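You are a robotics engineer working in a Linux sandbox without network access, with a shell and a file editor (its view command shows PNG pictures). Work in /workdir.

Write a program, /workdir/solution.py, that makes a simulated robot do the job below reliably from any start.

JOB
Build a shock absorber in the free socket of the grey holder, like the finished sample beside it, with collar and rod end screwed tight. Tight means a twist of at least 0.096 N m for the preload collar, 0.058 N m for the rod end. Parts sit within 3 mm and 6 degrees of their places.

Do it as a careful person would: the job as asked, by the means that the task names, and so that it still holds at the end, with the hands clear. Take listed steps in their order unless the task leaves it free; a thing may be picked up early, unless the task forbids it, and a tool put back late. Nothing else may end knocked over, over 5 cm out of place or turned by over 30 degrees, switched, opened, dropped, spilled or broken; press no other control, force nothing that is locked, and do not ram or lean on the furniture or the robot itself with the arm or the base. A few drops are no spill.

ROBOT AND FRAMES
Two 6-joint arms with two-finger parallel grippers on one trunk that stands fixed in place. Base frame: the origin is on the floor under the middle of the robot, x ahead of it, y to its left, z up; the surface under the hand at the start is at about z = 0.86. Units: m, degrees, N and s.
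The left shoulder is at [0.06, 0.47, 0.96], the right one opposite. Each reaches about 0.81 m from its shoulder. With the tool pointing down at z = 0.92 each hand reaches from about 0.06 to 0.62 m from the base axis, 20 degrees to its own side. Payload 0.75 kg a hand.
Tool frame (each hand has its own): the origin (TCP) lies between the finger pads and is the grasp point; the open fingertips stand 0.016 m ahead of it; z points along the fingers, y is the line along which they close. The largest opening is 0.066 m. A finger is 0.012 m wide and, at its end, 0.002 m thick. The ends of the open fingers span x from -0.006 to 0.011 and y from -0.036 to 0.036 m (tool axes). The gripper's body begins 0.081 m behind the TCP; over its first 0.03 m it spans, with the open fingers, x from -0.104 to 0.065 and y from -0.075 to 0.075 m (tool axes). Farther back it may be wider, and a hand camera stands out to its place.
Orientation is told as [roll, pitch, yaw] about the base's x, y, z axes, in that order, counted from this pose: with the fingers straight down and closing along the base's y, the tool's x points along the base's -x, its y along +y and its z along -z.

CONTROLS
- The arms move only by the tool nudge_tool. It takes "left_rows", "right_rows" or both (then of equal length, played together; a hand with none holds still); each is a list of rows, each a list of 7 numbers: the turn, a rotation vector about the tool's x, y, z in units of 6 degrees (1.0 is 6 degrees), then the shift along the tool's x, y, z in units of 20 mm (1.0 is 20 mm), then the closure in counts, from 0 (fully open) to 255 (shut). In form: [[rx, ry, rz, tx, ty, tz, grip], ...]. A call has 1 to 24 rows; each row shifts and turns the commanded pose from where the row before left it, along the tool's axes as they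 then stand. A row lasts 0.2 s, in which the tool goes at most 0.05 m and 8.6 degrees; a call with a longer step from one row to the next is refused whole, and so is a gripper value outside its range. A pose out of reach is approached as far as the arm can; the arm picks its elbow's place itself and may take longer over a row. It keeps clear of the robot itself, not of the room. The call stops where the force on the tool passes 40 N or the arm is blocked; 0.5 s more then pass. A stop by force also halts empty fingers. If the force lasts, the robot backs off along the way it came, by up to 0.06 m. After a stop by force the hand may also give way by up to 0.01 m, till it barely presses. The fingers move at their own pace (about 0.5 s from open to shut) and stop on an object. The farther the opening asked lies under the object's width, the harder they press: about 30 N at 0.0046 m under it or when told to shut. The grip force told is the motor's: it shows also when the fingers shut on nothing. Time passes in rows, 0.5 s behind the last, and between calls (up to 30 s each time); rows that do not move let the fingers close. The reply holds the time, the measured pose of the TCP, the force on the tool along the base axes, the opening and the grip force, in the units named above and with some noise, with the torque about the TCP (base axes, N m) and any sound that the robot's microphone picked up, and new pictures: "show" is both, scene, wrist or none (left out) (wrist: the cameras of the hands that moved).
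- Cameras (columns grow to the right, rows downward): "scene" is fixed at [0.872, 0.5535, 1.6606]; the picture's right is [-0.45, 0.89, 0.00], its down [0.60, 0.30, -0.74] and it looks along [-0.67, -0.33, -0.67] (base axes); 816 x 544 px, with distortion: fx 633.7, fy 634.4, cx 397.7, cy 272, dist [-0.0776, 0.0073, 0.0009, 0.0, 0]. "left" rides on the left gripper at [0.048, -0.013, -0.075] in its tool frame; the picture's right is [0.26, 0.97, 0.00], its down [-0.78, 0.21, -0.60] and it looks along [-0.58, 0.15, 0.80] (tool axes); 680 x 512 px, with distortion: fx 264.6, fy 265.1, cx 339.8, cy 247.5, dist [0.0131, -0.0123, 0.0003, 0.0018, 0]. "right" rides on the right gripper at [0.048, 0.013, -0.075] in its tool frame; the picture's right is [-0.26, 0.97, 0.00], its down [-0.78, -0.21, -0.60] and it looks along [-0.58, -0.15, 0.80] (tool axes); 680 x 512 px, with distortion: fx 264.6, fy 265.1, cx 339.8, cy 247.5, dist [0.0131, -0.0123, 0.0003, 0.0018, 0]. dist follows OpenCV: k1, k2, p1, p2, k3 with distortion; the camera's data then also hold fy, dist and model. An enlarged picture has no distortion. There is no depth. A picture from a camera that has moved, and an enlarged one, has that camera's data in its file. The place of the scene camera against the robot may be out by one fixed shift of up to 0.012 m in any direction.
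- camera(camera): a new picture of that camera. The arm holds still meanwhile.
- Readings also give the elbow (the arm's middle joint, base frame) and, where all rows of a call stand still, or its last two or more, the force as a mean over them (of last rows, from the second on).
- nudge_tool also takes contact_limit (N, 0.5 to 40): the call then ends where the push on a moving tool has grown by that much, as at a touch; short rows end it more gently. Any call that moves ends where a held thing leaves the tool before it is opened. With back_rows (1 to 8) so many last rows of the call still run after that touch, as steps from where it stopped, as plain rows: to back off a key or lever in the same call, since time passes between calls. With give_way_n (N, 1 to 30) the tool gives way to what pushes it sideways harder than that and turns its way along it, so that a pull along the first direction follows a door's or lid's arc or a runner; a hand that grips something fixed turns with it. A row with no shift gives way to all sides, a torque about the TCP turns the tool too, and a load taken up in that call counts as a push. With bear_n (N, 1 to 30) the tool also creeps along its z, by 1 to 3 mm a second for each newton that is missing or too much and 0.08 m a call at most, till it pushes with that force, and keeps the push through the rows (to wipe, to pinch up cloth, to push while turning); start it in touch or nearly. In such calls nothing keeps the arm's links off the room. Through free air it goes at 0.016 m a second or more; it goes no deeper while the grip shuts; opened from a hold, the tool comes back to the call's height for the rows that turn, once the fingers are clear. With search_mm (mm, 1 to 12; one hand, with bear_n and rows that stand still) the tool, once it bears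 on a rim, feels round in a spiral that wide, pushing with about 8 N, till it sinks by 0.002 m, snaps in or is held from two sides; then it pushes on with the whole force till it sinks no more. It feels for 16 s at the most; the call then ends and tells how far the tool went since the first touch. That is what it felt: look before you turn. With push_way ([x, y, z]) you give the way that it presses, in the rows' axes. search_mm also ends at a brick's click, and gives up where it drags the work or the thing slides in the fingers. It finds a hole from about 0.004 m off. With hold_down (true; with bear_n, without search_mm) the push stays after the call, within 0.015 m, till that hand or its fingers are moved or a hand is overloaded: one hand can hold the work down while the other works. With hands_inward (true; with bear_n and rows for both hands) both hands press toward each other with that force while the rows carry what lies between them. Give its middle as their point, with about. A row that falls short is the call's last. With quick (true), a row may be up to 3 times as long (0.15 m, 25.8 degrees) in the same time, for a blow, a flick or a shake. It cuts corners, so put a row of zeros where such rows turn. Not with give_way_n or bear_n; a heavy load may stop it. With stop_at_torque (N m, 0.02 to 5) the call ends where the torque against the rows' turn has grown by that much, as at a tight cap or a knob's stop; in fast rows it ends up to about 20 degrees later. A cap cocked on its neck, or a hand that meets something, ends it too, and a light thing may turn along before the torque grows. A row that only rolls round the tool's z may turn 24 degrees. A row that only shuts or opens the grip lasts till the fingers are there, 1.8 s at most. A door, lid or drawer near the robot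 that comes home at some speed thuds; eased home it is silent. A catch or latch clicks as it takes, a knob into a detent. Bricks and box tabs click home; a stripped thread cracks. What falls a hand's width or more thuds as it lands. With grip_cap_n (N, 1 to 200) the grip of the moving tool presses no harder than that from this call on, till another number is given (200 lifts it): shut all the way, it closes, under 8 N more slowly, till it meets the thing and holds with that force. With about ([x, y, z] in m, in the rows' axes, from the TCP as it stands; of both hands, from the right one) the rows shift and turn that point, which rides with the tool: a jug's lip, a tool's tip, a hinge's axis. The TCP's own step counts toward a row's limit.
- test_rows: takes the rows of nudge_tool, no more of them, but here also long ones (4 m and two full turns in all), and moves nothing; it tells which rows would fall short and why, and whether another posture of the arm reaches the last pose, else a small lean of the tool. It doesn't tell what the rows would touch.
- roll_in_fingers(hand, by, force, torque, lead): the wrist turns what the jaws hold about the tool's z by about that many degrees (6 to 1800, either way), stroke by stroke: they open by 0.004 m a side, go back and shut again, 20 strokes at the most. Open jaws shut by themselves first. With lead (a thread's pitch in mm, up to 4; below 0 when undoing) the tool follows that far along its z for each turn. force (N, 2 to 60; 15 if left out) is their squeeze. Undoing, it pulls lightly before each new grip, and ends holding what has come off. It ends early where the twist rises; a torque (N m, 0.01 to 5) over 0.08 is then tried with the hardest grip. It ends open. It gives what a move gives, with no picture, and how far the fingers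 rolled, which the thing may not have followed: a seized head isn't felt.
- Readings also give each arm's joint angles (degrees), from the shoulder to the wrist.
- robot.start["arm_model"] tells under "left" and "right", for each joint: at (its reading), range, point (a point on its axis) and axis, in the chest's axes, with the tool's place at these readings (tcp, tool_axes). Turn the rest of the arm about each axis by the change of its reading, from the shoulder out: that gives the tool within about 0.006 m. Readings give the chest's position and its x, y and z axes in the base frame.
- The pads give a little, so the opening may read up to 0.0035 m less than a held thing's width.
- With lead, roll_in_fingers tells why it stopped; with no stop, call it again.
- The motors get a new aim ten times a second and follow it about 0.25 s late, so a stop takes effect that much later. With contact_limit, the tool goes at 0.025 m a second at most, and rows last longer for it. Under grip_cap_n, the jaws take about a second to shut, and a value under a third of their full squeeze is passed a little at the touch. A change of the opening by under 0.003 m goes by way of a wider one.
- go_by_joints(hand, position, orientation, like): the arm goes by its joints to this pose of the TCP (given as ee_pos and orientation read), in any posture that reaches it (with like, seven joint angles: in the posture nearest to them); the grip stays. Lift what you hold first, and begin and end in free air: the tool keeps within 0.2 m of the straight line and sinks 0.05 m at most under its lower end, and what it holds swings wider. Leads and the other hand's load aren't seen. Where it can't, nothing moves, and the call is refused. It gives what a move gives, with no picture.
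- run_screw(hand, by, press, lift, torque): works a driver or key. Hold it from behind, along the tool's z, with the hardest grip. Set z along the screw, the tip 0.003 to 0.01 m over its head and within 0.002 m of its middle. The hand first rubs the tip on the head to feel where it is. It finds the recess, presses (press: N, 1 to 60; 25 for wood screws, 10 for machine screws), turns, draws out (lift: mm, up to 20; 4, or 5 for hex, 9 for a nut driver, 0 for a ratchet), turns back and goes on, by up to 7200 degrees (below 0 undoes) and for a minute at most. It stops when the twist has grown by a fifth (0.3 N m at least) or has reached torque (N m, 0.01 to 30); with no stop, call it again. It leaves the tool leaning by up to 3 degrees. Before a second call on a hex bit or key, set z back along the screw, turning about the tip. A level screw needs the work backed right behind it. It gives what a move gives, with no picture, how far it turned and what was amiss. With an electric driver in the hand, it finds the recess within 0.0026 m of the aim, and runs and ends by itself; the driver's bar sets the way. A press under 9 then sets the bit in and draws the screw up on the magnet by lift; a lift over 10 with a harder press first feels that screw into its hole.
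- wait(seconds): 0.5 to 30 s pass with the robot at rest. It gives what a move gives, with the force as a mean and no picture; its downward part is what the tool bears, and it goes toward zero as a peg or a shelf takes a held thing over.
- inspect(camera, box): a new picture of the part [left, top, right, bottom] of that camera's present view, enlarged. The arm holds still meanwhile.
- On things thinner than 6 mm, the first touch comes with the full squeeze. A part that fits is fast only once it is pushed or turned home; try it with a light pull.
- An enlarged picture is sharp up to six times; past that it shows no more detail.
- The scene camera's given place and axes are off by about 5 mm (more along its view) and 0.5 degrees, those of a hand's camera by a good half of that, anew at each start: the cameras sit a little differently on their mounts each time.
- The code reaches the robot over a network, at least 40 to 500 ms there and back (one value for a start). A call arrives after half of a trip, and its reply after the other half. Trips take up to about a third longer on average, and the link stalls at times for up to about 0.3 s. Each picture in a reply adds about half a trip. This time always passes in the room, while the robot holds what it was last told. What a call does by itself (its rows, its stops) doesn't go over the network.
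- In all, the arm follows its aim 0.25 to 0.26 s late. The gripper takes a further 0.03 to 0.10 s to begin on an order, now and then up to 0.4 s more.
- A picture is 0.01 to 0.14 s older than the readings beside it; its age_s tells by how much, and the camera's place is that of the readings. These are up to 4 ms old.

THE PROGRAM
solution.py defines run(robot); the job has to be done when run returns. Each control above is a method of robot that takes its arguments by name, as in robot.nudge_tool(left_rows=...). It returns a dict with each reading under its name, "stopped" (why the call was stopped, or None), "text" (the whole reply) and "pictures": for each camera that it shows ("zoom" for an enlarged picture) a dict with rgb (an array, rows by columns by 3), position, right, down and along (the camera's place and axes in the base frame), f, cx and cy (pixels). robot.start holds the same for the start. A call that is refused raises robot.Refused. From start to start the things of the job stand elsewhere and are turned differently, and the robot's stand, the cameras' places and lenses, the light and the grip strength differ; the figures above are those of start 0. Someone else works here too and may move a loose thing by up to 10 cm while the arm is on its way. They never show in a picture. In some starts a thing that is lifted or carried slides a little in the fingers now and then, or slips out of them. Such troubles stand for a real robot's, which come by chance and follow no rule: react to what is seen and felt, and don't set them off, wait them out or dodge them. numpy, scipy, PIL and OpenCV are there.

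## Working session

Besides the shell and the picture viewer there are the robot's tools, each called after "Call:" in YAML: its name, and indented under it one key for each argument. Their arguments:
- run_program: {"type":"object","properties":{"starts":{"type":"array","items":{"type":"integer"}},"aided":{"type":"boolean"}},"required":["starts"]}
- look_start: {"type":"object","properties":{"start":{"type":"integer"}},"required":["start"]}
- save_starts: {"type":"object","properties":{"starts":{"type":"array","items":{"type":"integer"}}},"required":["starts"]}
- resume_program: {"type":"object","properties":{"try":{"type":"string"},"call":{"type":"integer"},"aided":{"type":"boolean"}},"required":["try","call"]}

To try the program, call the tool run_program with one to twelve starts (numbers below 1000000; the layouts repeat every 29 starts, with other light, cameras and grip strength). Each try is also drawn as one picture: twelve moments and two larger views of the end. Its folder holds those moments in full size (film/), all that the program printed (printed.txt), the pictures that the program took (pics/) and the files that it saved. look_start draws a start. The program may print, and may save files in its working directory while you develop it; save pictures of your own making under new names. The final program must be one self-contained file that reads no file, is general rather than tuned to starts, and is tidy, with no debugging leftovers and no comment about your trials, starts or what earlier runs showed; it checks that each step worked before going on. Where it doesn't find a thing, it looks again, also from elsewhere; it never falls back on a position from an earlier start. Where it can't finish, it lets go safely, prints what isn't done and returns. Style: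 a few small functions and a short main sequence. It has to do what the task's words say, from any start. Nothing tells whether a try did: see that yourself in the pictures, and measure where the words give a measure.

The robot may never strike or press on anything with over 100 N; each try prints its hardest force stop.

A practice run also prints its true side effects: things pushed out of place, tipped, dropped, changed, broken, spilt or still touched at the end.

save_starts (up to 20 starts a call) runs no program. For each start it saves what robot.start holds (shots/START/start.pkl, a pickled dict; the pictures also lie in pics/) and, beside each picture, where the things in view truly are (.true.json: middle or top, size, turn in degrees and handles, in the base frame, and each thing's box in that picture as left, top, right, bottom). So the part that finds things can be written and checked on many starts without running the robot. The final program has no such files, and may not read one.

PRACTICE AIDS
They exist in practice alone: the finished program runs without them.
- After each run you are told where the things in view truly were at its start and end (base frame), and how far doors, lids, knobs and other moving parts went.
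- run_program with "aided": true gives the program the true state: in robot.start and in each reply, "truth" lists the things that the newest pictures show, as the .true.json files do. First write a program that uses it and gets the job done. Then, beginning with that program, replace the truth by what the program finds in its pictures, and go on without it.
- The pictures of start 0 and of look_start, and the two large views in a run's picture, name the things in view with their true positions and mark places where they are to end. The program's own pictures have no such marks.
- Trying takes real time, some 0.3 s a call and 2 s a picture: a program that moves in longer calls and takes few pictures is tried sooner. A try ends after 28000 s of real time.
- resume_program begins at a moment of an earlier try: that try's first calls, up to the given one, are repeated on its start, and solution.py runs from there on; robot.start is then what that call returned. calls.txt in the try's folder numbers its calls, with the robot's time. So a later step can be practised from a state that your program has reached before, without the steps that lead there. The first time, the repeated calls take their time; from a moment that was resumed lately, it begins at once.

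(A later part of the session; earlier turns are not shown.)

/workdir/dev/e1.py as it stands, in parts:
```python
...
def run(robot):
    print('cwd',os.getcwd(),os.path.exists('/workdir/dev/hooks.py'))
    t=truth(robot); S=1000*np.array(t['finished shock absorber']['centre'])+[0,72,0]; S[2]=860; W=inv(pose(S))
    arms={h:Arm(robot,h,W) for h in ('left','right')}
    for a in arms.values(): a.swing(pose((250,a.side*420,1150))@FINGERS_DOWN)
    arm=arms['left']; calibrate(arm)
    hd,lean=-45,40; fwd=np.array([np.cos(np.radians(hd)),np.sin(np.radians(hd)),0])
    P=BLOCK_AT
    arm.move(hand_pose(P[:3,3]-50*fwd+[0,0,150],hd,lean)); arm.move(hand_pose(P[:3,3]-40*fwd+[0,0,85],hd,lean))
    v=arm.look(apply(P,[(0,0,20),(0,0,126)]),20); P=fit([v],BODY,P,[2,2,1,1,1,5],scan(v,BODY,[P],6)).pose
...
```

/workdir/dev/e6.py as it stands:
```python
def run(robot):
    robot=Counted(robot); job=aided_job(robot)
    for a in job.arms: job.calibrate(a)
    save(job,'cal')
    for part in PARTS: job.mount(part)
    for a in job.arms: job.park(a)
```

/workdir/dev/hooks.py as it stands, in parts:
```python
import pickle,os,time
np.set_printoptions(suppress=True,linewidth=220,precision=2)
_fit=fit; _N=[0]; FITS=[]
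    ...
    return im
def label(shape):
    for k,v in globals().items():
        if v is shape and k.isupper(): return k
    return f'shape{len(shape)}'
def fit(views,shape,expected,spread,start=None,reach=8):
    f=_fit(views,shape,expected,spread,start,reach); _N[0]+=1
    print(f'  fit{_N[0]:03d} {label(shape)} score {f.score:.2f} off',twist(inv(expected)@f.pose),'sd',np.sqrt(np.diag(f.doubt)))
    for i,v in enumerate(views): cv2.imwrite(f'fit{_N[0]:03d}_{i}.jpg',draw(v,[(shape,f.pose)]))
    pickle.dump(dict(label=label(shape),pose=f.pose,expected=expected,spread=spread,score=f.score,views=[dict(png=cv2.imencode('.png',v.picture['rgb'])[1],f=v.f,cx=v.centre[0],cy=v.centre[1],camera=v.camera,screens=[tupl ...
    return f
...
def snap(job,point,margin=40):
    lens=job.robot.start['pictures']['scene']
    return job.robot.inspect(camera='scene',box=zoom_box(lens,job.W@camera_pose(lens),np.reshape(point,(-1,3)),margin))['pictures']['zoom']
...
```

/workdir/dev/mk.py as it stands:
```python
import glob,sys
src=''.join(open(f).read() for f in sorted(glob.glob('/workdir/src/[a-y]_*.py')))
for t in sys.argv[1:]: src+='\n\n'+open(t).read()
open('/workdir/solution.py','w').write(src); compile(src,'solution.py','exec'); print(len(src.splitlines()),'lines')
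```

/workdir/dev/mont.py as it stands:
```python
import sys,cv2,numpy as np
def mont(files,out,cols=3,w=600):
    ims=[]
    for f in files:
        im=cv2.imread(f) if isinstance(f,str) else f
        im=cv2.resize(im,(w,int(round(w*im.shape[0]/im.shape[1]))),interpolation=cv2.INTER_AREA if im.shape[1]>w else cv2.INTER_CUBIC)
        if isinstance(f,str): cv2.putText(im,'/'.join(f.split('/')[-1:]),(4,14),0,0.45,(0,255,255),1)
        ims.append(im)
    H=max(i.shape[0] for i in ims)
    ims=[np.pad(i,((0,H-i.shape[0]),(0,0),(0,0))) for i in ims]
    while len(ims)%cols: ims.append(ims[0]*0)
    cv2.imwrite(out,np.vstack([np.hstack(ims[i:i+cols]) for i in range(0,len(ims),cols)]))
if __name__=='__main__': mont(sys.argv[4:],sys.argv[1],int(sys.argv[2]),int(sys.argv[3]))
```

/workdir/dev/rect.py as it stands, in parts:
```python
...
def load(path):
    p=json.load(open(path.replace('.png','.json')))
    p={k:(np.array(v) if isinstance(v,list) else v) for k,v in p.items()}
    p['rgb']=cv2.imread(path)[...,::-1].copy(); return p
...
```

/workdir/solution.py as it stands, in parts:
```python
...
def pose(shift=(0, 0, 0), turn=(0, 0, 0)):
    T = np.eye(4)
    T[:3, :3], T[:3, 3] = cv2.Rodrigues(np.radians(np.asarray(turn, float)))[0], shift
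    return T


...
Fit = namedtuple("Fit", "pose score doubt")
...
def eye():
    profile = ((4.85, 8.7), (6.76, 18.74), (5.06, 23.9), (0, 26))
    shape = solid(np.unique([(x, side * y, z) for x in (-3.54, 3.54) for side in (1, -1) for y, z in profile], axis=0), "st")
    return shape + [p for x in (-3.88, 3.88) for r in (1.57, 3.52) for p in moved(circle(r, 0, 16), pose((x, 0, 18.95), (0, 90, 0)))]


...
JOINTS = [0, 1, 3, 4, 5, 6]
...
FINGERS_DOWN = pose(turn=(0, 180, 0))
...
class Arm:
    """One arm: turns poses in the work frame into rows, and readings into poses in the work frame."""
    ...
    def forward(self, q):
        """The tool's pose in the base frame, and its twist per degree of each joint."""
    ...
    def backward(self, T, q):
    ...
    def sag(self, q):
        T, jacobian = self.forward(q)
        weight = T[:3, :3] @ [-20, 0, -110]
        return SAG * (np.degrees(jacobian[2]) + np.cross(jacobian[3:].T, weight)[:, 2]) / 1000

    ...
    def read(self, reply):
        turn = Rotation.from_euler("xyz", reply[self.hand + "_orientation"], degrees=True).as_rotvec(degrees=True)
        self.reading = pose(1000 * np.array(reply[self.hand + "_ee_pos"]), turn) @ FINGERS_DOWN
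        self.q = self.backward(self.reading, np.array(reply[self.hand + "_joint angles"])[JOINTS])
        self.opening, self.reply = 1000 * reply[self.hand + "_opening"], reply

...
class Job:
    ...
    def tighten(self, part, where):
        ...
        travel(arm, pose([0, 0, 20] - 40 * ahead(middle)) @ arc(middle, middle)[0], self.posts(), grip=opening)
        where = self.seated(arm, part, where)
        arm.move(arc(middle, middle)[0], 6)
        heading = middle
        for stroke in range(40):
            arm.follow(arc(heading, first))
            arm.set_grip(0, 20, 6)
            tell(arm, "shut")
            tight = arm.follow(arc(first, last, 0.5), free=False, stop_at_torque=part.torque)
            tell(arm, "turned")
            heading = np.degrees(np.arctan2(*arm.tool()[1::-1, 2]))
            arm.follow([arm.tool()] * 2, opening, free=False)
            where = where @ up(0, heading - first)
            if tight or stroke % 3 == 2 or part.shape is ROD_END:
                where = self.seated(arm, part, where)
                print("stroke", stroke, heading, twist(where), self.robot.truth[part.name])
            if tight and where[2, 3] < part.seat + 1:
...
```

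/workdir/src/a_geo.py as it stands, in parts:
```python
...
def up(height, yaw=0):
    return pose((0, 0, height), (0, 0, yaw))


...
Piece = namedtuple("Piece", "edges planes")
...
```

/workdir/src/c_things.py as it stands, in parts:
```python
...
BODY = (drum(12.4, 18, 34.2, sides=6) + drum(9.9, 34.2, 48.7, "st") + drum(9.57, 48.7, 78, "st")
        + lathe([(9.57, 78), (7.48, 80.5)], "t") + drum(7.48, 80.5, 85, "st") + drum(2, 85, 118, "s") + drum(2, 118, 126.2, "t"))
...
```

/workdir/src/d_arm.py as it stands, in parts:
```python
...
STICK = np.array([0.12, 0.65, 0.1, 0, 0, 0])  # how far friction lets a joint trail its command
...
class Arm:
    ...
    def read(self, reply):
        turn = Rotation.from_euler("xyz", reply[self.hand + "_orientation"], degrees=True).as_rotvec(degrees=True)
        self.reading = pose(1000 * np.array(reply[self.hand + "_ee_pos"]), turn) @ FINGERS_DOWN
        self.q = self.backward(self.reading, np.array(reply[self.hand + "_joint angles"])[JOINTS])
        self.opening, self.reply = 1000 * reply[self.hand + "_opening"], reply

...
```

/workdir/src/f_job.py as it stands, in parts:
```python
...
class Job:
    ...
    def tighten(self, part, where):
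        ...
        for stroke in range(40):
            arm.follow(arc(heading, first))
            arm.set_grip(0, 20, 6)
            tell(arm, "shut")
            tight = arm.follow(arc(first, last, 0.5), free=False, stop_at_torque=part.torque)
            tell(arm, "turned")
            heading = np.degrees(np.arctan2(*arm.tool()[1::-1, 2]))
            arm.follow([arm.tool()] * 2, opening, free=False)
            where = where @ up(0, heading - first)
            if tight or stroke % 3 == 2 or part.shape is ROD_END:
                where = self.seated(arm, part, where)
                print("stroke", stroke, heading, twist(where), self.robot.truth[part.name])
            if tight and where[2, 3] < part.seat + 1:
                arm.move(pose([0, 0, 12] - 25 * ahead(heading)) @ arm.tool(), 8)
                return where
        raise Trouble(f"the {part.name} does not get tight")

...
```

```bash
cd /workdir && python3 - <<'EOF'
p='dev/hooks.py'; s=open(p).read()
s=s.replace("import pickle,os,time\n","""import pickle,os,time,sys,types,builtins
_m=types.ModuleType('devtypes'); sys.modules['devtypes']=_m; _m.Piece=Piece; Piece.__module__='devtypes'
_log=open('log.txt','w',buffering=1)
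def print(*a): builtins.print(*a,file=_log)
""")
s=s.replace("""def label(shape):
""","""def label(shape):
    if len(shape)>=len(BODY) and shape is not BODY and np.allclose(shape[0].planes[:2],BODY[0].planes[:2]): return 'BUILD'
""")
s=s.replace("pickle.dump(dict(label=label(shape),","pickle.dump(dict(shape=[tuple(p) for p in shape] if label(shape)=='BUILD' else None,label=label(shape),")
open(p,'w').write(s)
EOF
python3 dev/mk.py dev/hooks.py dev/e6.py
```

```text
831 lines
```

Call:
run_program:
  starts: [3,4]
  aided: true

```text
start 3: the program crashed; ended at 8 s after 4 calls; force stops 0; side effects: none; picture: runs/018_start3/film.png
truly, at the start (base frame, m): shock body middle [0.375, 0.058, 0.925], turned -90.0 degrees; bump stop middle [0.282, 0.091, 0.866], turned 32.0 degrees; shock spring middle [0.341, -0.283, 0.892], turned 33.0 degrees; spring cup middle [0.313, -0.042, 0.867], turned -136.0 degrees; preload collar middle [0.334, -0.148, 0.865], turned 13.0 degrees; rod end middle [0.343, -0.199, 0.873], turned -94.0 degrees; finished shock absorber middle [0.425, -0.102, 0.936], turned -90.0 degrees; oil bottle cap middle [0.535, -0.182, 0.954], turned -112.0 degrees; oil bottle cap middle [0.518, -0.118, 0.954], turned -65.0 degrees; felt dauber middle [0.502, -0.303, 0.895], turned -90.0 degrees; shock oil bottle middle [0.535, -0.182, 0.909], turned -112.0 degrees; shock oil bottle middle [0.518, -0.118, 0.909], turned -65.0 degrees; tin of tyre dressing middle [0.52, -0.35, 0.864], turned -90.0 degrees; block of solder cups middle [0.568, -0.242, 0.872], turned -76.0 degrees; pinion gear middle [0.497, -0.061, 0.865], turned -40.0 degrees; pinion gear middle [0.513, -0.022, 0.865], turned -90.0 degrees
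truly, at the end (base frame, m): shock body middle [0.375, 0.058, 0.925], turned -90.0 degrees; bump stop middle [0.282, 0.091, 0.866], turned 32.0 degrees; shock spring middle [0.341, -0.283, 0.892], turned 33.0 degrees; spring cup middle [0.313, -0.042, 0.867], turned -136.0 degrees; preload collar middle [0.334, -0.148, 0.865], turned 13.0 degrees; rod end middle [0.343, -0.199, 0.873], turned -94.0 degrees; finished shock absorber middle [0.425, -0.102, 0.936], turned -90.0 degrees; oil bottle cap middle [0.518, -0.118, 0.954], turned -65.0 degrees; pinion gear middle [0.497, -0.061, 0.865], turned -40.0 degrees; pinion gear middle [0.513, -0.022, 0.865], turned -90.0 degrees; shock oil bottle middle [0.518, -0.118, 0.909], turned -65.0 degrees; oil bottle cap middle [0.535, -0.182, 0.954], turned -112.0 degrees; shock stand middle [0.53, 0.11, 0.877], turned -90.0 degrees; pinion gear middle [0.536, -0.072, 0.865], turned 10.0 degrees; shock oil bottle middle [0.535, -0.182, 0.909], turned -112.0 degrees; spare battery middle [0.595, 0.05, 0.872], turned -97.0 degrees
truly, parts that move: left rear wheel turns from 0 (shut) to 360 (open) degrees: -0 at the start, -0 to -0 on the way, -0 at the end; right rear wheel turns from 0 (shut) to 360 (open) degrees: -0 at the start, -0 to -0 on the way, -0 at the end; spur gear turns from 0 (shut) to 360 (open) degrees: -0 at the start, -0 to -0 on the way, -0 at the end; motor spindle turns from 0 (shut) to 360 (open) degrees: 0.1 at the start, 0.1 to 0.1 on the way, 0.1 at the end; run-in motor switch slides from 0 (shut) to 8 (open) mm: 0 at the start, 0 to 0 on the way, 0 at the end; speed dial turns from 0 (shut) to 180 (open) degrees: 0 at the start, 0 to 0 on the way, 0 at the end
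Traceback (most recent call last):
  File "solution.py", line 828, in run
    for a in job.arms: job.calibrate(a)
                       ~~~~~~~~~~~~~^^^
  File "solution.py", line 579, in calibrate
    arm.find_mount()
    ~~~~~~~~~~~~~~^^
  File "solution.py", line 450, in find_mount
    found = fit([view], shape, tool, [4, 4, 4, 0.2, 0.2, 0.2], start)
  File "solution.py", line 781, in fit
    print(f'  fit{_N[0]:03d} {label(shape)} score {f.score:.2f} off',twist(inv(expected)@f.pose),'sd',np.sqrt(np.diag(f.doubt)))
                              ~~~~~^^^^^^^
  File "solution.py", line 775, in label
    if len(shape)>=len(BODY) and shape is not BODY and np.allclose(shape[0].planes[:2],BODY[0].planes[:2]): return 'BUILD'
                                                       ~~~~~~~~~~~^^^^^^^^^^^^^^^^^^^^^^^^^^^^^^^^^^^^^^^^
ValueError: operands could not be broadcast together with shapes (0,4) (2,4)

start 4: the program crashed; ended at 7 s after 4 calls; force stops 0; side effects: none; picture: runs/018_start4/film.png
truly, at the start (base frame, m): shock body middle [0.425, 0.108, 0.925], turned -90.0 degrees; bump stop middle [0.362, 0.131, 0.866], turned 22.0 degrees; shock spring middle [0.391, -0.009, 0.892], turned -102.0 degrees; spring cup middle [0.424, -0.233, 0.867], turned -93.0 degrees; preload collar middle [0.433, -0.126, 0.865], turned 115.0 degrees; rod end middle [0.466, -0.248, 0.873], turned -176.0 degrees; finished shock absorber middle [0.475, -0.052, 0.936], turned -90.0 degrees; oil bottle cap middle [0.568, -0.068, 0.954], turned -65.0 degrees; pinion gear middle [0.547, -0.011, 0.865], turned -40.0 degrees; pinion gear middle [0.563, 0.028, 0.865], turned -90.0 degrees; shock stand middle [0.58, 0.16, 0.877], turned -90.0 degrees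; shock oil bottle middle [0.568, -0.068, 0.909], turned -65.0 degrees; shock absorber middle [0.568, 0.263, 0.867], turned 0.0 degrees; pinion gear middle [0.586, -0.022, 0.865], turned 10.0 degrees; oil bottle cap middle [0.585, -0.132, 0.954], turned -112.0 degrees; spare battery middle [0.645, 0.1, 0.872], turned -97.0 degrees
truly, at the end (base frame, m): shock body middle [0.425, 0.108, 0.925], turned -90.0 degrees; bump stop middle [0.362, 0.131, 0.866], turned 22.0 degrees; shock spring middle [0.391, -0.009, 0.892], turned -102.0 degrees; spring cup middle [0.424, -0.233, 0.867], turned -93.0 degrees; preload collar middle [0.433, -0.126, 0.865], turned 115.0 degrees; rod end middle [0.466, -0.248, 0.873], turned -176.0 degrees; finished shock absorber middle [0.475, -0.052, 0.936], turned -90.0 degrees; oil bottle cap middle [0.568, -0.068, 0.954], turned -65.0 degrees; pinion gear middle [0.547, -0.011, 0.865], turned -40.0 degrees; pinion gear middle [0.563, 0.028, 0.865], turned -90.0 degrees; shock oil bottle middle [0.568, -0.068, 0.909], turned -65.0 degrees; oil bottle cap middle [0.585, -0.132, 0.954], turned -112.0 degrees; pinion gear middle [0.586, -0.022, 0.865], turned 10.0 degrees; shock stand middle [0.58, 0.16, 0.877], turned -90.0 degrees; shock oil bottle middle [0.585, -0.132, 0.909], turned -112.0 degrees; spare battery middle [0.645, 0.1, 0.872], turned -97.0 degrees
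truly, parts that move: left rear wheel turns from 0 (shut) to 360 (open) degrees: -0 at the start, -0 to -0 on the way, -0 at the end; right rear wheel turns from 0 (shut) to 360 (open) degrees: -0 at the start, -0 to -0 on the way, -0 at the end
Traceback (most recent call last):
  File "solution.py", line 828, in run
    for a in job.arms: job.calibrate(a)
                       ~~~~~~~~~~~~~^^^
  File "solution.py", line 579, in calibrate
    arm.find_mount()
    ~~~~~~~~~~~~~~^^
  File "solution.py", line 450, in find_mount
    found = fit([view], shape, tool, [4, 4, 4, 0.2, 0.2, 0.2], start)
  File "solution.py", line 781, in fit
    print(f'  fit{_N[0]:03d} {label(shape)} score {f.score:.2f} off',twist(inv(expected)@f.pose),'sd',np.sqrt(np.diag(f.doubt)))
                              ~~~~~^^^^^^^
  File "solution.py", line 775, in label
    if len(shape)>=len(BODY) and shape is not BODY and np.allclose(shape[0].planes[:2],BODY[0].planes[:2]): return 'BUILD'
                                                       ~~~~~~~~~~~^^^^^^^^^^^^^^^^^^^^^^^^^^^^^^^^^^^^^^^^
ValueError: operands could not be broadcast together with shapes (0,4) (2,4)
```

```bash
cd /workdir && python3 - <<'EOF'
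p='dev/hooks.py'; s=open(p).read()
s=s.replace("np.allclose(shape[0].planes[:2],BODY[0].planes[:2])","shape[0].planes.shape==BODY[0].planes.shape and np.allclose(shape[0].planes,BODY[0].planes)")
open(p,'w').write(s)
EOF
cat > dev/mock.py <<'EOF'
"""Smoke test: ideal arms, blank pictures, every fit returns what is expected."""
import sys,os,pickle,json,numpy as np,copy,time
k=sys.argv[1] if len(sys.argv)>1 else '3'
os.makedirs(f'/tmp/mock_start{k}',exist_ok=True); os.chdir(f'/tmp/mock_start{k}')
G={'__name__':'sol'}; exec(compile(open('/workdir/solution.py').read(),'solution.py','exec'),G); globals().update({k:v for k,v in G.items() if k not in('print','k','__name__')})
S=pickle.load(open(f'/workdir/shots/{k}/start.pkl','rb')); S['truth']=json.load(open(f'/workdir/shots/{k}/pics/000_scene.true.json'))['things']
G['_fit' if '_fit' in G else 'fit']=lambda views,shape,expected,spread,start=None,reach=8: Fit(expected,.8,np.diag([.1]*6)**2)
G['scan']=lambda view,shape,guesses,*a,**k: guesses[0] if not hasattr(G['scan'],'pair') else (.5,guesses[0])
class R:
    class Refused(Exception): pass
    def __init__(s):
        s.start=S; s.o={k:v for k,v in S.items() if k!='pictures'}; s.o['stopped']=None; s.o['text']=''; s.a={h:Arm(s,h,np.eye(4)) for h in('left','right')}; s.cmd={h:a.command for h,a in s.a.items()}; s.calls=0; s.turned=0
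    def put(s,h,stopped=None):
        a=s.a[h]; q=a.backward(s.cmd[h],a.q); assert np.abs(a.forward(q)[0]-s.cmd[h]).max()<3,('out of reach',h,s.cmd[h]); q=q-a.sag(q); a.q=q; T=a.forward(q)[0]; a.reading=T
        j=np.zeros(7); j[JOINTS]=q; s.o.update({h+'_ee_pos':list(T[:3,3]/1000),h+'_orientation':list(Rotation.from_matrix((T@FINGERS_DOWN)[:3,:3]).as_euler('xyz',degrees=True)),h+'_joint angles':list(j),'stopped':stopped}); s.calls+=1
        return dict(s.o)
    def nudge_tool(s,left_rows=None,right_rows=None,**o):
        h='left' if left_rows else 'right'; rows=np.array(left_rows or right_rows); assert 1<=len(rows)<=24 and np.isfinite(rows).all()
        for r in rows:
            assert norm(r[:3])*6<=8.6 and norm(r[3:6])*20<=50 and 0<=r[6]<=255,r
            s.cmd[h]=s.cmd[h]@pose(r[3:6]*20,r[:3]*6); s.a[h].q=s.a[h].backward(s.cmd[h],s.a[h].q)
        s.o[h+'_opening']=max(.0659*(1-r[6]/255),getattr(s,'width',.018)); s.o['t']+=.2*len(rows)+.7
        s.turned+='stop_at_torque' in o
        return s.put(h,'torque' if 'stop_at_torque' in o and s.turned%5 in(4,0) else None)
    def go_by_joints(s,hand,position,orientation,**o):
        s.cmd[hand]=pose(1000*np.array(position),Rotation.from_euler('xyz',orientation,degrees=True).as_rotvec(degrees=True))@FINGERS_DOWN; return s.put(hand)
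    def inspect(s,camera,box):
        p=dict(S['pictures'][camera]); assert box[2]>box[0] and box[3]>box[1]
        if camera!='scene':
            T=s.a[camera].reading@s.a[camera].told_camera; p.update(position=T[:3,3]/1000,right=T[:3,0],down=T[:3,1],along=T[:3,2])
        s.calls+=1; return dict(s.o,pictures={'zoom':p})
    def camera(s,camera): return dict(s.o,pictures={camera:s.inspect(camera,[0,0,1,1])['pictures']['zoom']})
    def wait(s,seconds): return dict(s.o)
r=R(); t=time.time()
try: G['run'](r)
finally: print('calls',r.calls,'robot time %.0f'%r.o['t'],'cpu %.0f'%(time.time()-t))
EOF
python3 dev/mk.py dev/hooks.py dev/e6.py && python3 dev/mock.py 3; grep -v "  fit" /tmp/mock_start3/log.txt | cut -c1-100 | grep -E "^---|turns|saved"
```

```text
831 lines
calls 145 robot time 150 cpu 3
== saved cal at call 25
--- shock body left 35 -55 -55
== saved body_on at call 71
== saved body at call 71
--- preload collar left 35 -65 -55Traceback (most recent call last):
  File "/workdir/dev/mock.py", line 35, in <module>
    try: G['run'](r)
         ~~~~~~~~^^^
  File "solution.py", line 830, in run
    for part in PARTS: job.mount(part)
                       ~~~~~~~~~^^^^^^
  File "solution.py", line 751, in mount
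    held = self.thread(arm, part, held, lean, put)
  File "solution.py", line 681, in thread
    raise Trouble(f"the {part.name} does not go on")
sol.Trouble: the preload collar does not go on
```

```bash
cd /workdir && grep -v "  fit" /tmp/mock_start3/log.txt | cut -c1-100 | tail -22
```

```text
pushed [-1.95 -1.54 23.85 -0.6  -0.27 -0.16]
hover [ 1.57 -2.19 37.07 -1.16 -0.76  0.05] axis [0. 0. 0. 0. 0. 0.]
t=73.89999999999996 pushed corner [ 2.99 -3.98 70.84] F [-0.3, -0.6, 0.1] M [-0.04, -0.03, 0.02] ope
pushed [-0.33  0.43  6.53  0.48  0.41  0.03]
t=74.99999999999996 lowered corner [ 2.87 -3.8  55.84] F [-0.3, -0.6, 0.1] M [-0.04, -0.03, 0.02] op
seated [0.   0.   0.   0.   0.   0.03] {'name': 'shock body', 'centre': [0.375, 0.058, 0.925], 'size
== saved body_on at call 71
== saved body at call 71
--- preload collar left 35 -65 -55
t=88.49999999999993 gripped corner [ -90.15 -119.88   15.18] F [-0.3, -0.6, 0.1] M [-0.04, -0.03, 0.
hover [ -0.44   0.61 118.03   1.35  -0.48 112.88] axis [0. 0. 0. 0. 0. 0.]
t=107.29999999999987 pushed corner [  0.58  -0.77 141.35] F [-0.3, -0.6, 0.1] M [-0.04, -0.03, 0.02]
pushed [ -0.55   0.75 126.15  -0.69   0.26 112.88]
hover [ -0.44   0.61 118.03   1.35  -0.49 112.88] axis [0. 0. 0. 0. 0. 0.]
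t=121.29999999999983 pushed corner [  0.54  -0.72 142.33] F [-0.3, -0.6, 0.1] M [-0.04, -0.03, 0.02]
pushed [ -0.58   0.79 127.13  -0.78   0.28 112.88]
hover [ -0.44   0.61 118.03   1.35  -0.5  112.87] axis [0. 0. 0. 0. 0. 0.]
t=135.4999999999998 pushed corner [  0.53  -0.7  142.54] F [-0.3, -0.6, 0.1] M [-0.04, -0.03, 0.02] 
pushed [ -0.58   0.79 127.34  -0.8    0.29 112.88]
hover [ -0.44   0.61 118.03   1.35  -0.5  112.87] axis [0. 0. 0. 0. 0. 0.]
t=149.69999999999976 pushed corner [  0.53  -0.7  142.58] F [-0.3, -0.6, 0.1] M [-0.04, -0.03, 0.02]
pushed [ -0.59   0.8  127.38  -0.81   0.29 112.88]
```

```bash
cd /workdir && python3 - <<'EOF'
p='dev/mock.py'; s=open(p).read()
s=s.replace("q=q-a.sag(q); a.q=q;","q=q-a.sag(q); q=a.true=np.clip(getattr(a,'true',q),q-STICK,q+STICK); a.q=q;")
s=s.replace("s.a[h].q=s.a[h].backward(s.cmd[h],s.a[h].q)","s.put(h); s.calls-=1")
open(p,'w').write(s)
EOF
python3 dev/mock.py 3; grep -v "  fit" /tmp/mock_start3/log.txt | cut -c1-100 | grep -E "^---|turns|saved"
```

```text
calls 281 robot time 558 cpu 10
== saved cal at call 25
--- shock body left 35 -55 -55
== saved body_on at call 46
== saved body at call 46
--- preload collar left 35 -65 -55
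== saved collar_on at call 69
turns left 40 0 -105Traceback (most recent call last):
  File "/workdir/dev/mock.py", line 35, in <module>
    try: G['run'](r)
         ~~~~~~~~^^^
  File "solution.py", line 830, in run
    for part in PARTS: job.mount(part)
                       ~~~~~~~~~^^^^^^
  File "solution.py", line 758, in mount
    where = self.tighten(part, where)
  File "solution.py", line 744, in tighten
    raise Trouble(f"the {part.name} does not get tight")
sol.Trouble: the preload collar does not get tight
```

```bash
cd /workdir && python3 - <<'EOF'
p='src/f_job.py'; s=open(p).read()
s=s.replace("where = where @ up(0, heading - first)","where = where @ up(max((heading - first) / 1440 * (part.rest - part.seat), part.seat - where[2, 3]), heading - first)")
open(p,'w').write(s)
EOF
python3 dev/mk.py dev/hooks.py dev/e6.py; python3 dev/mock.py 3; grep -v "  fit" /tmp/mock_start3/log.txt | cut -c1-100 | grep -E "^---|turns"
```

```text
831 lines
calls 311 robot time 492 cpu 13
--- shock body left 35 -55 -55
--- preload collar left 35 -65 -55
turns left 40 0 -105
--- bump stop left 35 -60 -55
--- shock spring right 35 35 -5
--- spring cup left 35 -65 -55
--- rod end right 30 45 50
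turns left 40 0 -105
```

Call:
run_program:
  starts: [3,4]
  aided: true

```text
start 3: the program crashed; ended at 724 s after 288 calls; force stops 0; side effects: none; picture: runs/019_start3/film.png
truly, at the start (base frame, m): shock body middle [0.375, 0.058, 0.925], turned -90.0 degrees; bump stop middle [0.282, 0.091, 0.866], turned 32.0 degrees; shock spring middle [0.341, -0.283, 0.892], turned 33.0 degrees; spring cup middle [0.313, -0.042, 0.867], turned -136.0 degrees; preload collar middle [0.334, -0.148, 0.865], turned 13.0 degrees; rod end middle [0.343, -0.199, 0.873], turned -94.0 degrees; finished shock absorber middle [0.425, -0.102, 0.936], turned -90.0 degrees; oil bottle cap middle [0.535, -0.182, 0.954], turned -112.0 degrees; oil bottle cap middle [0.518, -0.118, 0.954], turned -65.0 degrees; felt dauber middle [0.502, -0.303, 0.895], turned -90.0 degrees; shock oil bottle middle [0.535, -0.182, 0.909], turned -112.0 degrees; shock oil bottle middle [0.518, -0.118, 0.909], turned -65.0 degrees; tin of tyre dressing middle [0.52, -0.35, 0.864], turned -90.0 degrees; block of solder cups middle [0.568, -0.242, 0.872], turned -76.0 degrees; pinion gear middle [0.497, -0.061, 0.865], turned -40.0 degrees; pinion gear middle [0.513, -0.022, 0.865], turned -90.0 degrees
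truly, at the end (base frame, m): shock body middle [0.45, 0.087, 0.87], turned 141.0 degrees; bump stop middle [0.282, 0.091, 0.866], turned 32.0 degrees; shock spring middle [0.341, -0.283, 0.892], turned 33.0 degrees; spring cup middle [0.313, -0.042, 0.867], turned -136.0 degrees; preload collar middle [0.43, 0.057, 0.865], turned -127.0 degrees; rod end middle [0.343, -0.199, 0.873], turned -94.0 degrees; finished shock absorber middle [0.425, -0.102, 0.936], turned -90.0 degrees; pinion gear middle [0.497, -0.061, 0.865], turned -40.0 degrees; pinion gear middle [0.513, -0.022, 0.865], turned -90.0 degrees; pinion gear middle [0.536, -0.072, 0.865], turned 10.0 degrees; shock oil bottle middle [0.518, -0.118, 0.909], turned -65.0 degrees; oil bottle cap middle [0.518, -0.118, 0.954], turned -65.0 degrees; shock stand middle [0.53, 0.11, 0.877], turned -90.0 degrees; spare battery middle [0.595, 0.05, 0.872], turned -97.0 degrees; shock oil bottle middle [0.535, -0.182, 0.909], turned -112.0 degrees; oil bottle cap middle [0.535, -0.182, 0.954], turned -112.0 degrees
truly, parts that move: left rear wheel turns from 0 (shut) to 360 (open) degrees: -0 at the start, -0 to -0 on the way, -0 at the end; right rear wheel turns from 0 (shut) to 360 (open) degrees: -0 at the start, -0 to -0 on the way, -0 at the end; spur gear turns from 0 (shut) to 360 (open) degrees: -0 at the start, -0 to -0 on the way, -0 at the end; motor spindle turns from 0 (shut) to 360 (open) degrees: 0.1 at the start, 0.1 to 0.1 on the way, 0.1 at the end; run-in motor switch slides from 0 (shut) to 8 (open) mm: 0 at the start, 0 to 0 on the way, 0 at the end; speed dial turns from 0 (shut) to 180 (open) degrees: 0 at the start, 0 to 0 on the way, 0 at the end
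Traceback (most recent call last):
  File "solution.py", line 830, in run
    for part in PARTS: job.mount(part)
                       ~~~~~~~~~^^^^^^
  File "solution.py", line 758, in mount
    where = self.tighten(part, where)
  File "solution.py", line 744, in tighten
    raise Trouble(f"the {part.name} does not get tight")
<run_path>.Trouble: the preload collar does not get tight

start 4: the program crashed; ended at 616 s after 273 calls; force stops 0; side effects: none; picture: runs/019_start4/film.png
truly, at the start (base frame, m): shock body middle [0.425, 0.108, 0.925], turned -90.0 degrees; bump stop middle [0.362, 0.131, 0.866], turned 22.0 degrees; shock spring middle [0.391, -0.009, 0.892], turned -102.0 degrees; spring cup middle [0.424, -0.233, 0.867], turned -93.0 degrees; preload collar middle [0.433, -0.126, 0.865], turned 115.0 degrees; rod end middle [0.466, -0.248, 0.873], turned -176.0 degrees; finished shock absorber middle [0.475, -0.052, 0.936], turned -90.0 degrees; oil bottle cap middle [0.568, -0.068, 0.954], turned -65.0 degrees; pinion gear middle [0.547, -0.011, 0.865], turned -40.0 degrees; pinion gear middle [0.563, 0.028, 0.865], turned -90.0 degrees; shock stand middle [0.58, 0.16, 0.877], turned -90.0 degrees; shock oil bottle middle [0.568, -0.068, 0.909], turned -65.0 degrees; shock absorber middle [0.568, 0.263, 0.867], turned 0.0 degrees; pinion gear middle [0.586, -0.022, 0.865], turned 10.0 degrees; oil bottle cap middle [0.585, -0.132, 0.954], turned -112.0 degrees; spare battery middle [0.645, 0.1, 0.872], turned -97.0 degrees
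truly, at the end (base frame, m): shock body middle [0.392, 0.034, 0.87], turned 26.0 degrees; bump stop middle [0.362, 0.131, 0.866], turned 22.0 degrees; shock spring middle [0.385, -0.013, 0.892], turned -112.0 degrees; spring cup middle [0.424, -0.233, 0.867], turned -93.0 degrees; preload collar middle [0.511, -0.019, 0.868], turned -12.0 degrees; rod end middle [0.466, -0.248, 0.873], turned -176.0 degrees; finished shock absorber middle [0.475, -0.052, 0.936], turned -90.0 degrees; pinion gear middle [0.547, -0.011, 0.865], turned -40.0 degrees; pinion gear middle [0.563, 0.028, 0.865], turned -90.0 degrees; pinion gear middle [0.586, -0.022, 0.865], turned 10.0 degrees; shock oil bottle middle [0.568, -0.068, 0.909], turned -65.0 degrees; oil bottle cap middle [0.568, -0.068, 0.954], turned -65.0 degrees; shock stand middle [0.58, 0.16, 0.877], turned -90.0 degrees; spare battery middle [0.645, 0.1, 0.872], turned -97.0 degrees; shock oil bottle middle [0.585, -0.132, 0.909], turned -112.0 degrees; oil bottle cap middle [0.585, -0.132, 0.954], turned -112.0 degrees
truly, parts that move: left rear wheel turns from 0 (shut) to 360 (open) degrees: -0 at the start, -0 to -0 on the way, -0 at the end; right rear wheel turns from 0 (shut) to 360 (open) degrees: -0 at the start, -0 to -0 on the way, -0 at the end
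Traceback (most recent call last):
  File "solution.py", line 830, in run
    for part in PARTS: job.mount(part)
                       ~~~~~~~~~^^^^^^
  File "solution.py", line 758, in mount
    where = self.tighten(part, where)
  File "solution.py", line 744, in tighten
    raise Trouble(f"the {part.name} does not get tight")
<run_path>.Trouble: the preload collar does not get tight
```

```bash
cd /workdir && for s in 3 4; do echo == $s; sed -n '/--- preload/,$p' runs/019_start$s/log.txt | sed 's/ sd \[.*//; s/stopped in row/STOP/; s/(left hand).*//; s/.size.: [^]]*\], //; s/{.name.: //' | cut -c1-190 | head -48; done
```

```text
== 3
--- preload collar left 35 -65 -55
  fit020 COLLAR score 0.57 off [ 0.33  0.23  0.23 -0.05  0.08  0.04]
  fit021 COLLAR score 0.60 off [ 0.71 -0.32 -0.37 -0.03  0.07 -1.19]
t=87.4 gripped corner [ -90.13 -118.07    2.5 ] F [0.1, 0.5, 2.9] M [0.16, 0.06, 0.01] open 29.0 grip 9.0 
  fit022 COLLAR score 0.64 off [-0.09 -0.56  0.32  0.06 -0.07  0.87]
  fit023 HOLDER score 0.80 off [-0.95  0.59  0.58  0.03  0.01  0.12]
  fit024 BUILD score 0.15 off [-0.79  0.5  -0.38 -0.29  0.01  0.1 ]
  fit025 COLLAR score 0.59 off [ 0.04  0.2  -0.15  0.03  0.   -0.19]
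  fit026 BUILD score 0.13 off [-0.34 -0.67 -0.06 -0.25  0.05  0.14]
hover [  0.36  -0.34 129.49   0.    -0.2  112.67] axis [-1.13 -0.17 -0.43 -0.54  0.07  0.24]
t=105.6 pushed corner [ -0.07  -0.5  126.31] F [4.3, -5.9, 0.8] M [0.14, 0.07, 0.0] open 29.0 grip 9.0 
  fit027 COLLAR score 0.63 off [-0.24 -0.13  0.03  0.01 -0.01 -0.13]
pushed [  0.66  -0.43 124.31  -0.28   0.01 112.64]
  fit028 COLLAR score 0.61 off [-0.08 -0.11  0.11 -0.09  0.07  0.51]
  fit029 BUILD score 0.14 off [ 0.02  1.38 -0.36 -0.22  0.07 -0.6 ]
hover [ -0.57  -0.54 128.94   0.31   1.22 113.39] axis [-1.11  1.21 -0.8  -0.76  0.14 -0.36]
t=120.5 pushed corner [  1.1    1.57 124.58] F [0.4, -0.7, 2.3] M [0.13, 0.13, -0.01] open 29.0 grip 9.1 
  fit030 COLLAR score 0.63 off [ 0.57 -0.17 -0.05 -0.05 -0.05  0.17]
pushed [  1.71   0.35 122.99  -0.35   0.67 113.65]
t=126.0 lowered corner [ 3.15 -0.01 44.55] F [1.6, -1.1, 2.1] M [0.13, 0.13, 0.01] open 29.0 grip 8.9 
  fit031 BUILD score 0.33 off [-0.87 -1.25  0.18  0.09 -0.01  0.44]
  fit032 COLLAR score 0.26 off [ 2.04 -1.73 -4.63  0.37 -0.17 -2.25]
seated [  0.75   2.57  33.57   0.4    0.26 111.67] 'preload collar', 'centre': [0.427, -0.03, 0.895], 'yaw': 23.0, 'tilt': 0, 'foot_top_z': [0.89, 0.899]}
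== saved collar_on at call 98
turns left 40 0 -105
  fit033 BUILD score 0.25 off [-0.18  0.17  1.64  0.2  -0.66 -0.56]
  fit034 COLLAR score 0.30 off [ 0.36 -0.93 -2.35  0.8  -0.49 -0.13]
t=139.1 shut corner [-3.01  1.28 32.52] F [-3.7, 8.4, -0.9] M [0.02, -0.04, -0.01] open 28.8 grip 19.8 
t=143.6 turned corner [-1.9   0.8  31.86] F [-7.3, 6.0, 0.2] M [-0.02, -0.13, 0.05] open 28.8 grip 19.7 
t=152.9 shut corner [-1.79  1.16 35.59] F [-2.2, 5.5, 1.8] M [0.08, -0.01, 0.01] open 28.6 grip 18.7 
t=157.4 turned corner [-3.17  0.37 35.59] F [-6.9, 6.3, 0.6] M [0.0, -0.15, 0.07] open 28.6 grip 18.4 
t=165.4 shut corner [-3.02  0.5  35.4 ] F [-4.3, 9.3, 1.2] M [-0.06, 0.01, -0.08] open 28.8 grip 19.4 
t=169.9 turned corner [-2.01 -0.12 35.92] F [-8.0, 6.5, -0.7] M [-0.07, -0.06, 0.06] open 28.8 grip 19.0 
  fit035 BUILD score 0.24 off [1.63 0.05 0.42 0.04 0.99 0.01]
  fit036 COLLAR score 0.62 off [ 1.43  3.57 -5.6  -1.09  1.5   1.88]
stroke 2 -104.86848254509812 [ -1.3    0.52  28.66  -0.49  -0.98 158.96] 'preload collar', 'centre': [0.423, -0.031, 0.895], 'yaw': 69.0, 'tilt': 0, 'foot_top_z': [0.89, 0.899]}
t=178.7 shut corner [ 0.19  0.02 30.52] F [-1.4, 3.9, 1.4] M [-0.08, 0.11, -0.02] open 29.4 grip 19.9 
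t=185.2 turned corner [-0.35 -1.06 31.54] F [-6.2, 5.7, 0.1] M [0.02, -0.11, 0.03] open 28.8 grip 18.0 
t=193.3 shut corner [-0.39  0.67 35.56] F [-4.1, 8.3, -0.8] M [-0.1, -0.08, -0.09] open 28.8 grip 18.5 
t=199.8 turned corner [ 0.61  0.32 35.71] F [-7.5, 7.0, -0.6] M [0.02, -0.12, 0.03] open 28.8 grip 18.8 
t=207.8 shut corner [ 0.97  1.46 35.77] F [-3.3, 9.4, 0.0] M [-0.16, 0.01, -0.1] open 28.8 grip 18.9 
t=214.4 turned corner [ 0.31 -0.18 35.49] F [-7.4, 6.1, 0.5] M [-0.02, -0.09, 0.06] open 28.8 grip 18.2 
  fit037 BUILD score 0.32 off [ 0.36  2.31 -0.4  -0.8   0.66 -0.25]
  fit038 COLLAR score 0.56 off [-0.38  2.43 -5.32 -0.56  0.85 -0.76]
stroke 5 -105.05127481025595 [   0.04   -1.54   28.87    1.81    1.72 -156.46] 'preload collar', 'centre': [0.425, -0.03, 0.895], 'yaw': 114.0, 'tilt': 0, 'foot_top_z': [0.89, 0.899]}
t=223.6 shut corner [ 0.15  0.18 30.45] F [2.3, -3.4, 2.6] M [0.0, 0.08, 0.04] open 29.4 grip 20.0 
t=228.4 turned corner [ 1.99  2.28 31.34] F [-7.1, 6.7, 0.3] M [0.0, -0.07, 0.04] open 29.0 grip 19.0 
t=236.5 shut corner [ 1.93  2.87 36.  ] F [-2.1, 3.2, 2.8] M [0.07, 0.07, 0.1] open 28.8 grip 19.4 
== 4
--- preload collar left 50 -20 -45
  fit020 COLLAR score 0.64 off [-0.64 -0.72  1.11 -0.01 -0.11  1.04]
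  fit021 COLLAR score 0.78 off [ 0.01 -0.41  0.09  0.02  0.02 -1.  ]
t=84.5 gripped corner [ -41.36 -145.23    3.27] F [-3.3, 8.5, 0.6] M [-0.08, 0.07, -0.08] open 28.8 grip 8.8 
  fit022 COLLAR score 0.75 off [-0.14 -0.38  0.39 -0.02  0.1  -2.13]
  fit023 HOLDER score 0.62 off [-0.14  0.93  0.54  0.33  0.03  0.03]
  fit024 BUILD score 0.22 off [-2.06 -0.72 -0.58 -0.64 -0.83 -0.26]
  fit025 COLLAR score 0.74 off [ 0.08 -0.13 -0.42 -0.06  0.01  0.37]
  fit026 BUILD score 0.13 off [ 0.29 -0.54  0.42  0.91 -0.2   0.02]
hover [ -0.43   0.26 128.48   0.42  -0.22 178.39] axis [-1.78 -1.26 -0.15  0.27 -1.03 -0.23]
t=102.9 pushed corner [ -3.35  -3.15 122.75] F [0.7, -0.4, 2.2] M [0.11, 0.14, 0.02] open 28.8 grip 8.4 
  fit027 COLLAR score 0.81 off [-0.22  0.19  0.27  0.01  0.08 -0.08]
pushed [  0.43  -0.51 121.08  -0.28   0.07 178.41]
t=108.0 lowered corner [-1.38 -7.73 49.14] F [0.9, -2.1, 6.8] M [0.12, 0.07, 0.07] open 29.0 grip 9.2 
  fit028 BUILD score 0.27 off [-1.2  -0.49  1.37  0.16 -0.53  0.38]
  fit029 COLLAR score 0.20 off [ 1.41  1.03  2.42 -0.89  0.66 -0.77]
seated [ -1.44  -0.98  40.62  -1.04  -1.36 177.39] 'preload collar', 'centre': [0.476, 0.014, 0.903], 'yaw': 86.0, 'tilt': 40, 'foot_top_z': [0.888, 0.918]}
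== saved collar_on at call 83
turns left 30 -15 -100
  fit030 BUILD score 0.36 off [-0.38  0.63 -1.09 -0.69  0.56 -0.03]
  fit031 COLLAR score 0.17 off [ 0.43  1.5   6.68  0.03 -1.21  0.39]
t=121.0 shut corner [-3.93 -2.12 46.92] F [-1.8, 2.4, 1.1] M [-0.09, -0.01, -0.03] open 0.0 grip 23.9 
t=126.4 turned corner [-6.23 -0.92 43.71] F [-9.9, 8.1, -0.9] M [0.0, -0.16, 0.01] open 0.0 grip 24.1 
t=134.5 shut corner [-4.07 -1.12 45.42] F [-2.7, 3.5, 0.0] M [0.07, 0.11, 0.06] open 0.1 grip 0.1 
t=138.3 turned corner [-5.7  -0.9  44.82] F [-9.6, 7.0, -0.9] M [0.01, -0.11, 0.06] open 0.1 grip 0.1 
t=146.7 shut corner [-3.84 -0.62 45.41] F [-5.4, 8.5, -1.1] M [-0.14, -0.09, -0.07] open 0.6 grip 0.1 
t=151.8 turned corner [-4.98 -0.1  45.51] F [-7.6, 6.6, -1.1] M [0.04, -0.11, 0.07] open 0.6 grip 0.0 
  fit032 BUILD score 0.28 off [-0.23  1.62 -0.59 -0.56  0.82  0.23]
  fit033 COLLAR score 0.15 off [ 0.45  1.77 -4.87  0.01  0.02 -3.4 ]
stroke 2 -99.81436166429592 [ -0.24  -2.52  41.68   0.4    1.07 -80.72] 'preload collar', 'centre': [0.511, -0.019, 0.868], 'yaw': -12.0, 'tilt': 168, 'foot_top_z': [0.859, 0.876]}
t=160.2 shut corner [-4.35  1.15 41.4 ] F [-5.1, 7.3, -1.0] M [-0.05, -0.11, -0.05] open 0.0 grip 25.7 
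t=164.0 turned corner [-3.47  0.72 38.9 ] F [-9.5, 7.9, -1.7] M [-0.04, -0.16, 0.02] open 0.0 grip 25.7 
t=172.0 shut corner [-4.21 -0.03 40.64] F [0.3, 0.5, 0.8] M [0.12, 0.04, 0.09] open 0.0 grip 0.2 
t=175.9 turned corner [-3.66  1.52 39.69] F [-9.5, 7.0, -1.1] M [-0.04, -0.11, 0.05] open 0.0 grip 0.1 
t=185.0 shut corner [-3.64  1.08 40.4 ] F [-2.0, 3.2, 0.2] M [0.0, 0.13, 0.06] open 0.0 grip 17.6 
t=189.2 turned corner [-3.72  1.36 40.48] F [-10.6, 8.5, -1.9] M [-0.01, -0.11, 0.03] open 0.0 grip 17.9 
  fit034 BUILD score 0.27 off [ 0.69  0.04 -1.8   0.06  0.3  -0.43]
  fit035 COLLAR score 0.17 off [ 1.78 -0.63  3.92  0.83 -0.38 -2.77]
stroke 5 -99.85389118235919 [ 1.67 -2.42 44.87  1.89  0.14 21.48] 'preload collar', 'centre': [0.511, -0.019, 0.868], 'yaw': -12.0, 'tilt': 168, 'foot_top_z': [0.859, 0.876]}
t=198.6 shut corner [-2.72  0.01 42.74] F [-1.0, 2.1, 1.3] M [0.08, 0.08, 0.05] open 0.0 grip 15.6 
t=202.4 turned corner [-2.23  2.53 42.58] F [-10.4, 7.6, -1.0] M [0.01, -0.12, 0.02] open 0.0 grip 15.5 
t=210.4 shut corner [-1.29 -0.46 43.06] F [-2.3, 3.8, 0.4] M [0.09, 0.09, 0.05] open 0.0 grip 0.0 
t=214.2 turned corner [-2.01  1.13 41.58] F [-9.6, 8.5, -0.9] M [-0.02, -0.1, 0.01] open 0.0 grip 0.1 
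t=223.1 shut corner [-2.24  0.32 43.71] F [0.6, -0.6, 0.4] M [0.12, 0.07, 0.06] open 0.0 grip 26.2 
t=227.4 turned corner [-2.52  2.76 40.97] F [-10.0, 8.0, -1.7] M [-0.02, -0.15, 0.05] open 0.0 grip 26.0 
  fit036 BUILD score 0.27 off [ 1.38  1.43 -0.56 -0.54 -0.35 -0.03]
  fit037 COLLAR score 0.16 off [ 1.92  0.72 -0.23  0.06  0.06 -2.61]
stroke 8 -99.73957690161474 [ -0.09  -1.33  43.99   1.52  -1.63 125.79] 'preload collar', 'centre': [0.511, -0.019, 0.868], 'yaw': -12.0, 'tilt': 168, 'foot_top_z': [0.859, 0.876]}
```

```bash
cd /workdir && for s in 3 4; do echo == $s; sed -n '/--- shock body/,/--- preload/p' runs/019_start$s/log.txt | sed 's/ sd \[.*//; s/stopped in row/STOP/; s/(left hand).*//; s/.size.: [^]]*\], //; s/{.name.: //' | cut -c1-190 | tail -8; done; python3 dev/mont.py view/a.png 4 420 runs/019_start3/fit0{19,20,23,24}_0.jpg runs/019_start4/fit0{19,20,23,24}_0.jpg
```

```text
== 3
  fit018 BODY score 0.78 off [-0.04 -0.16 -0.44 -0.   -0.    1.74]
pushed [-1.93 -2.01 18.92 -0.08 -0.12  1.44]
t=71.8 lowered corner [ 3.52 -7.61 66.9 ] F [-0.1, -1.9, 8.6] M [0.16, 0.13, 0.01] open 18.3 grip 12.4 
  fit019 BODY score 0.25 off [-0.8  -1.11  6.65 -0.   -0.69  0.9 ]
seated [-0.79 -1.12  6.65  0.   -0.69  1.22] 'shock body', 'centre': [0.45, 0.087, 0.87], 'yaw': 141.0, 'tilt': 92, 'foot_top_z': [0.857, 0.883]}
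== saved body_on at call 54
== saved body at call 54
--- preload collar left 35 -65 -55
== 4
  fit018 BODY score 0.71 off [-0.12  0.44 -0.01  0.1   0.01  0.2 ]
pushed [ 0.31  0.4  15.79 -0.07 -0.09  0.22]
t=68.4 lowered corner [ 7.31 -6.95 68.05] F [0.7, -0.9, 11.5] M [0.12, 0.18, 0.01] open 18.1 grip 13.1 
  fit019 BODY score 0.20 off [-0.67 -0.17 -4.52  1.19 -1.49  9.64]
seated [-0.67 -0.17 -4.52  1.19 -1.49  9.87] 'shock body', 'centre': [0.456, 0.068, 0.893], 'yaw': 90.0, 'tilt': 101, 'foot_top_z': [0.869, 0.917]}
== saved body_on at call 53
== saved body at call 53
--- preload collar left 50 -20 -45
```

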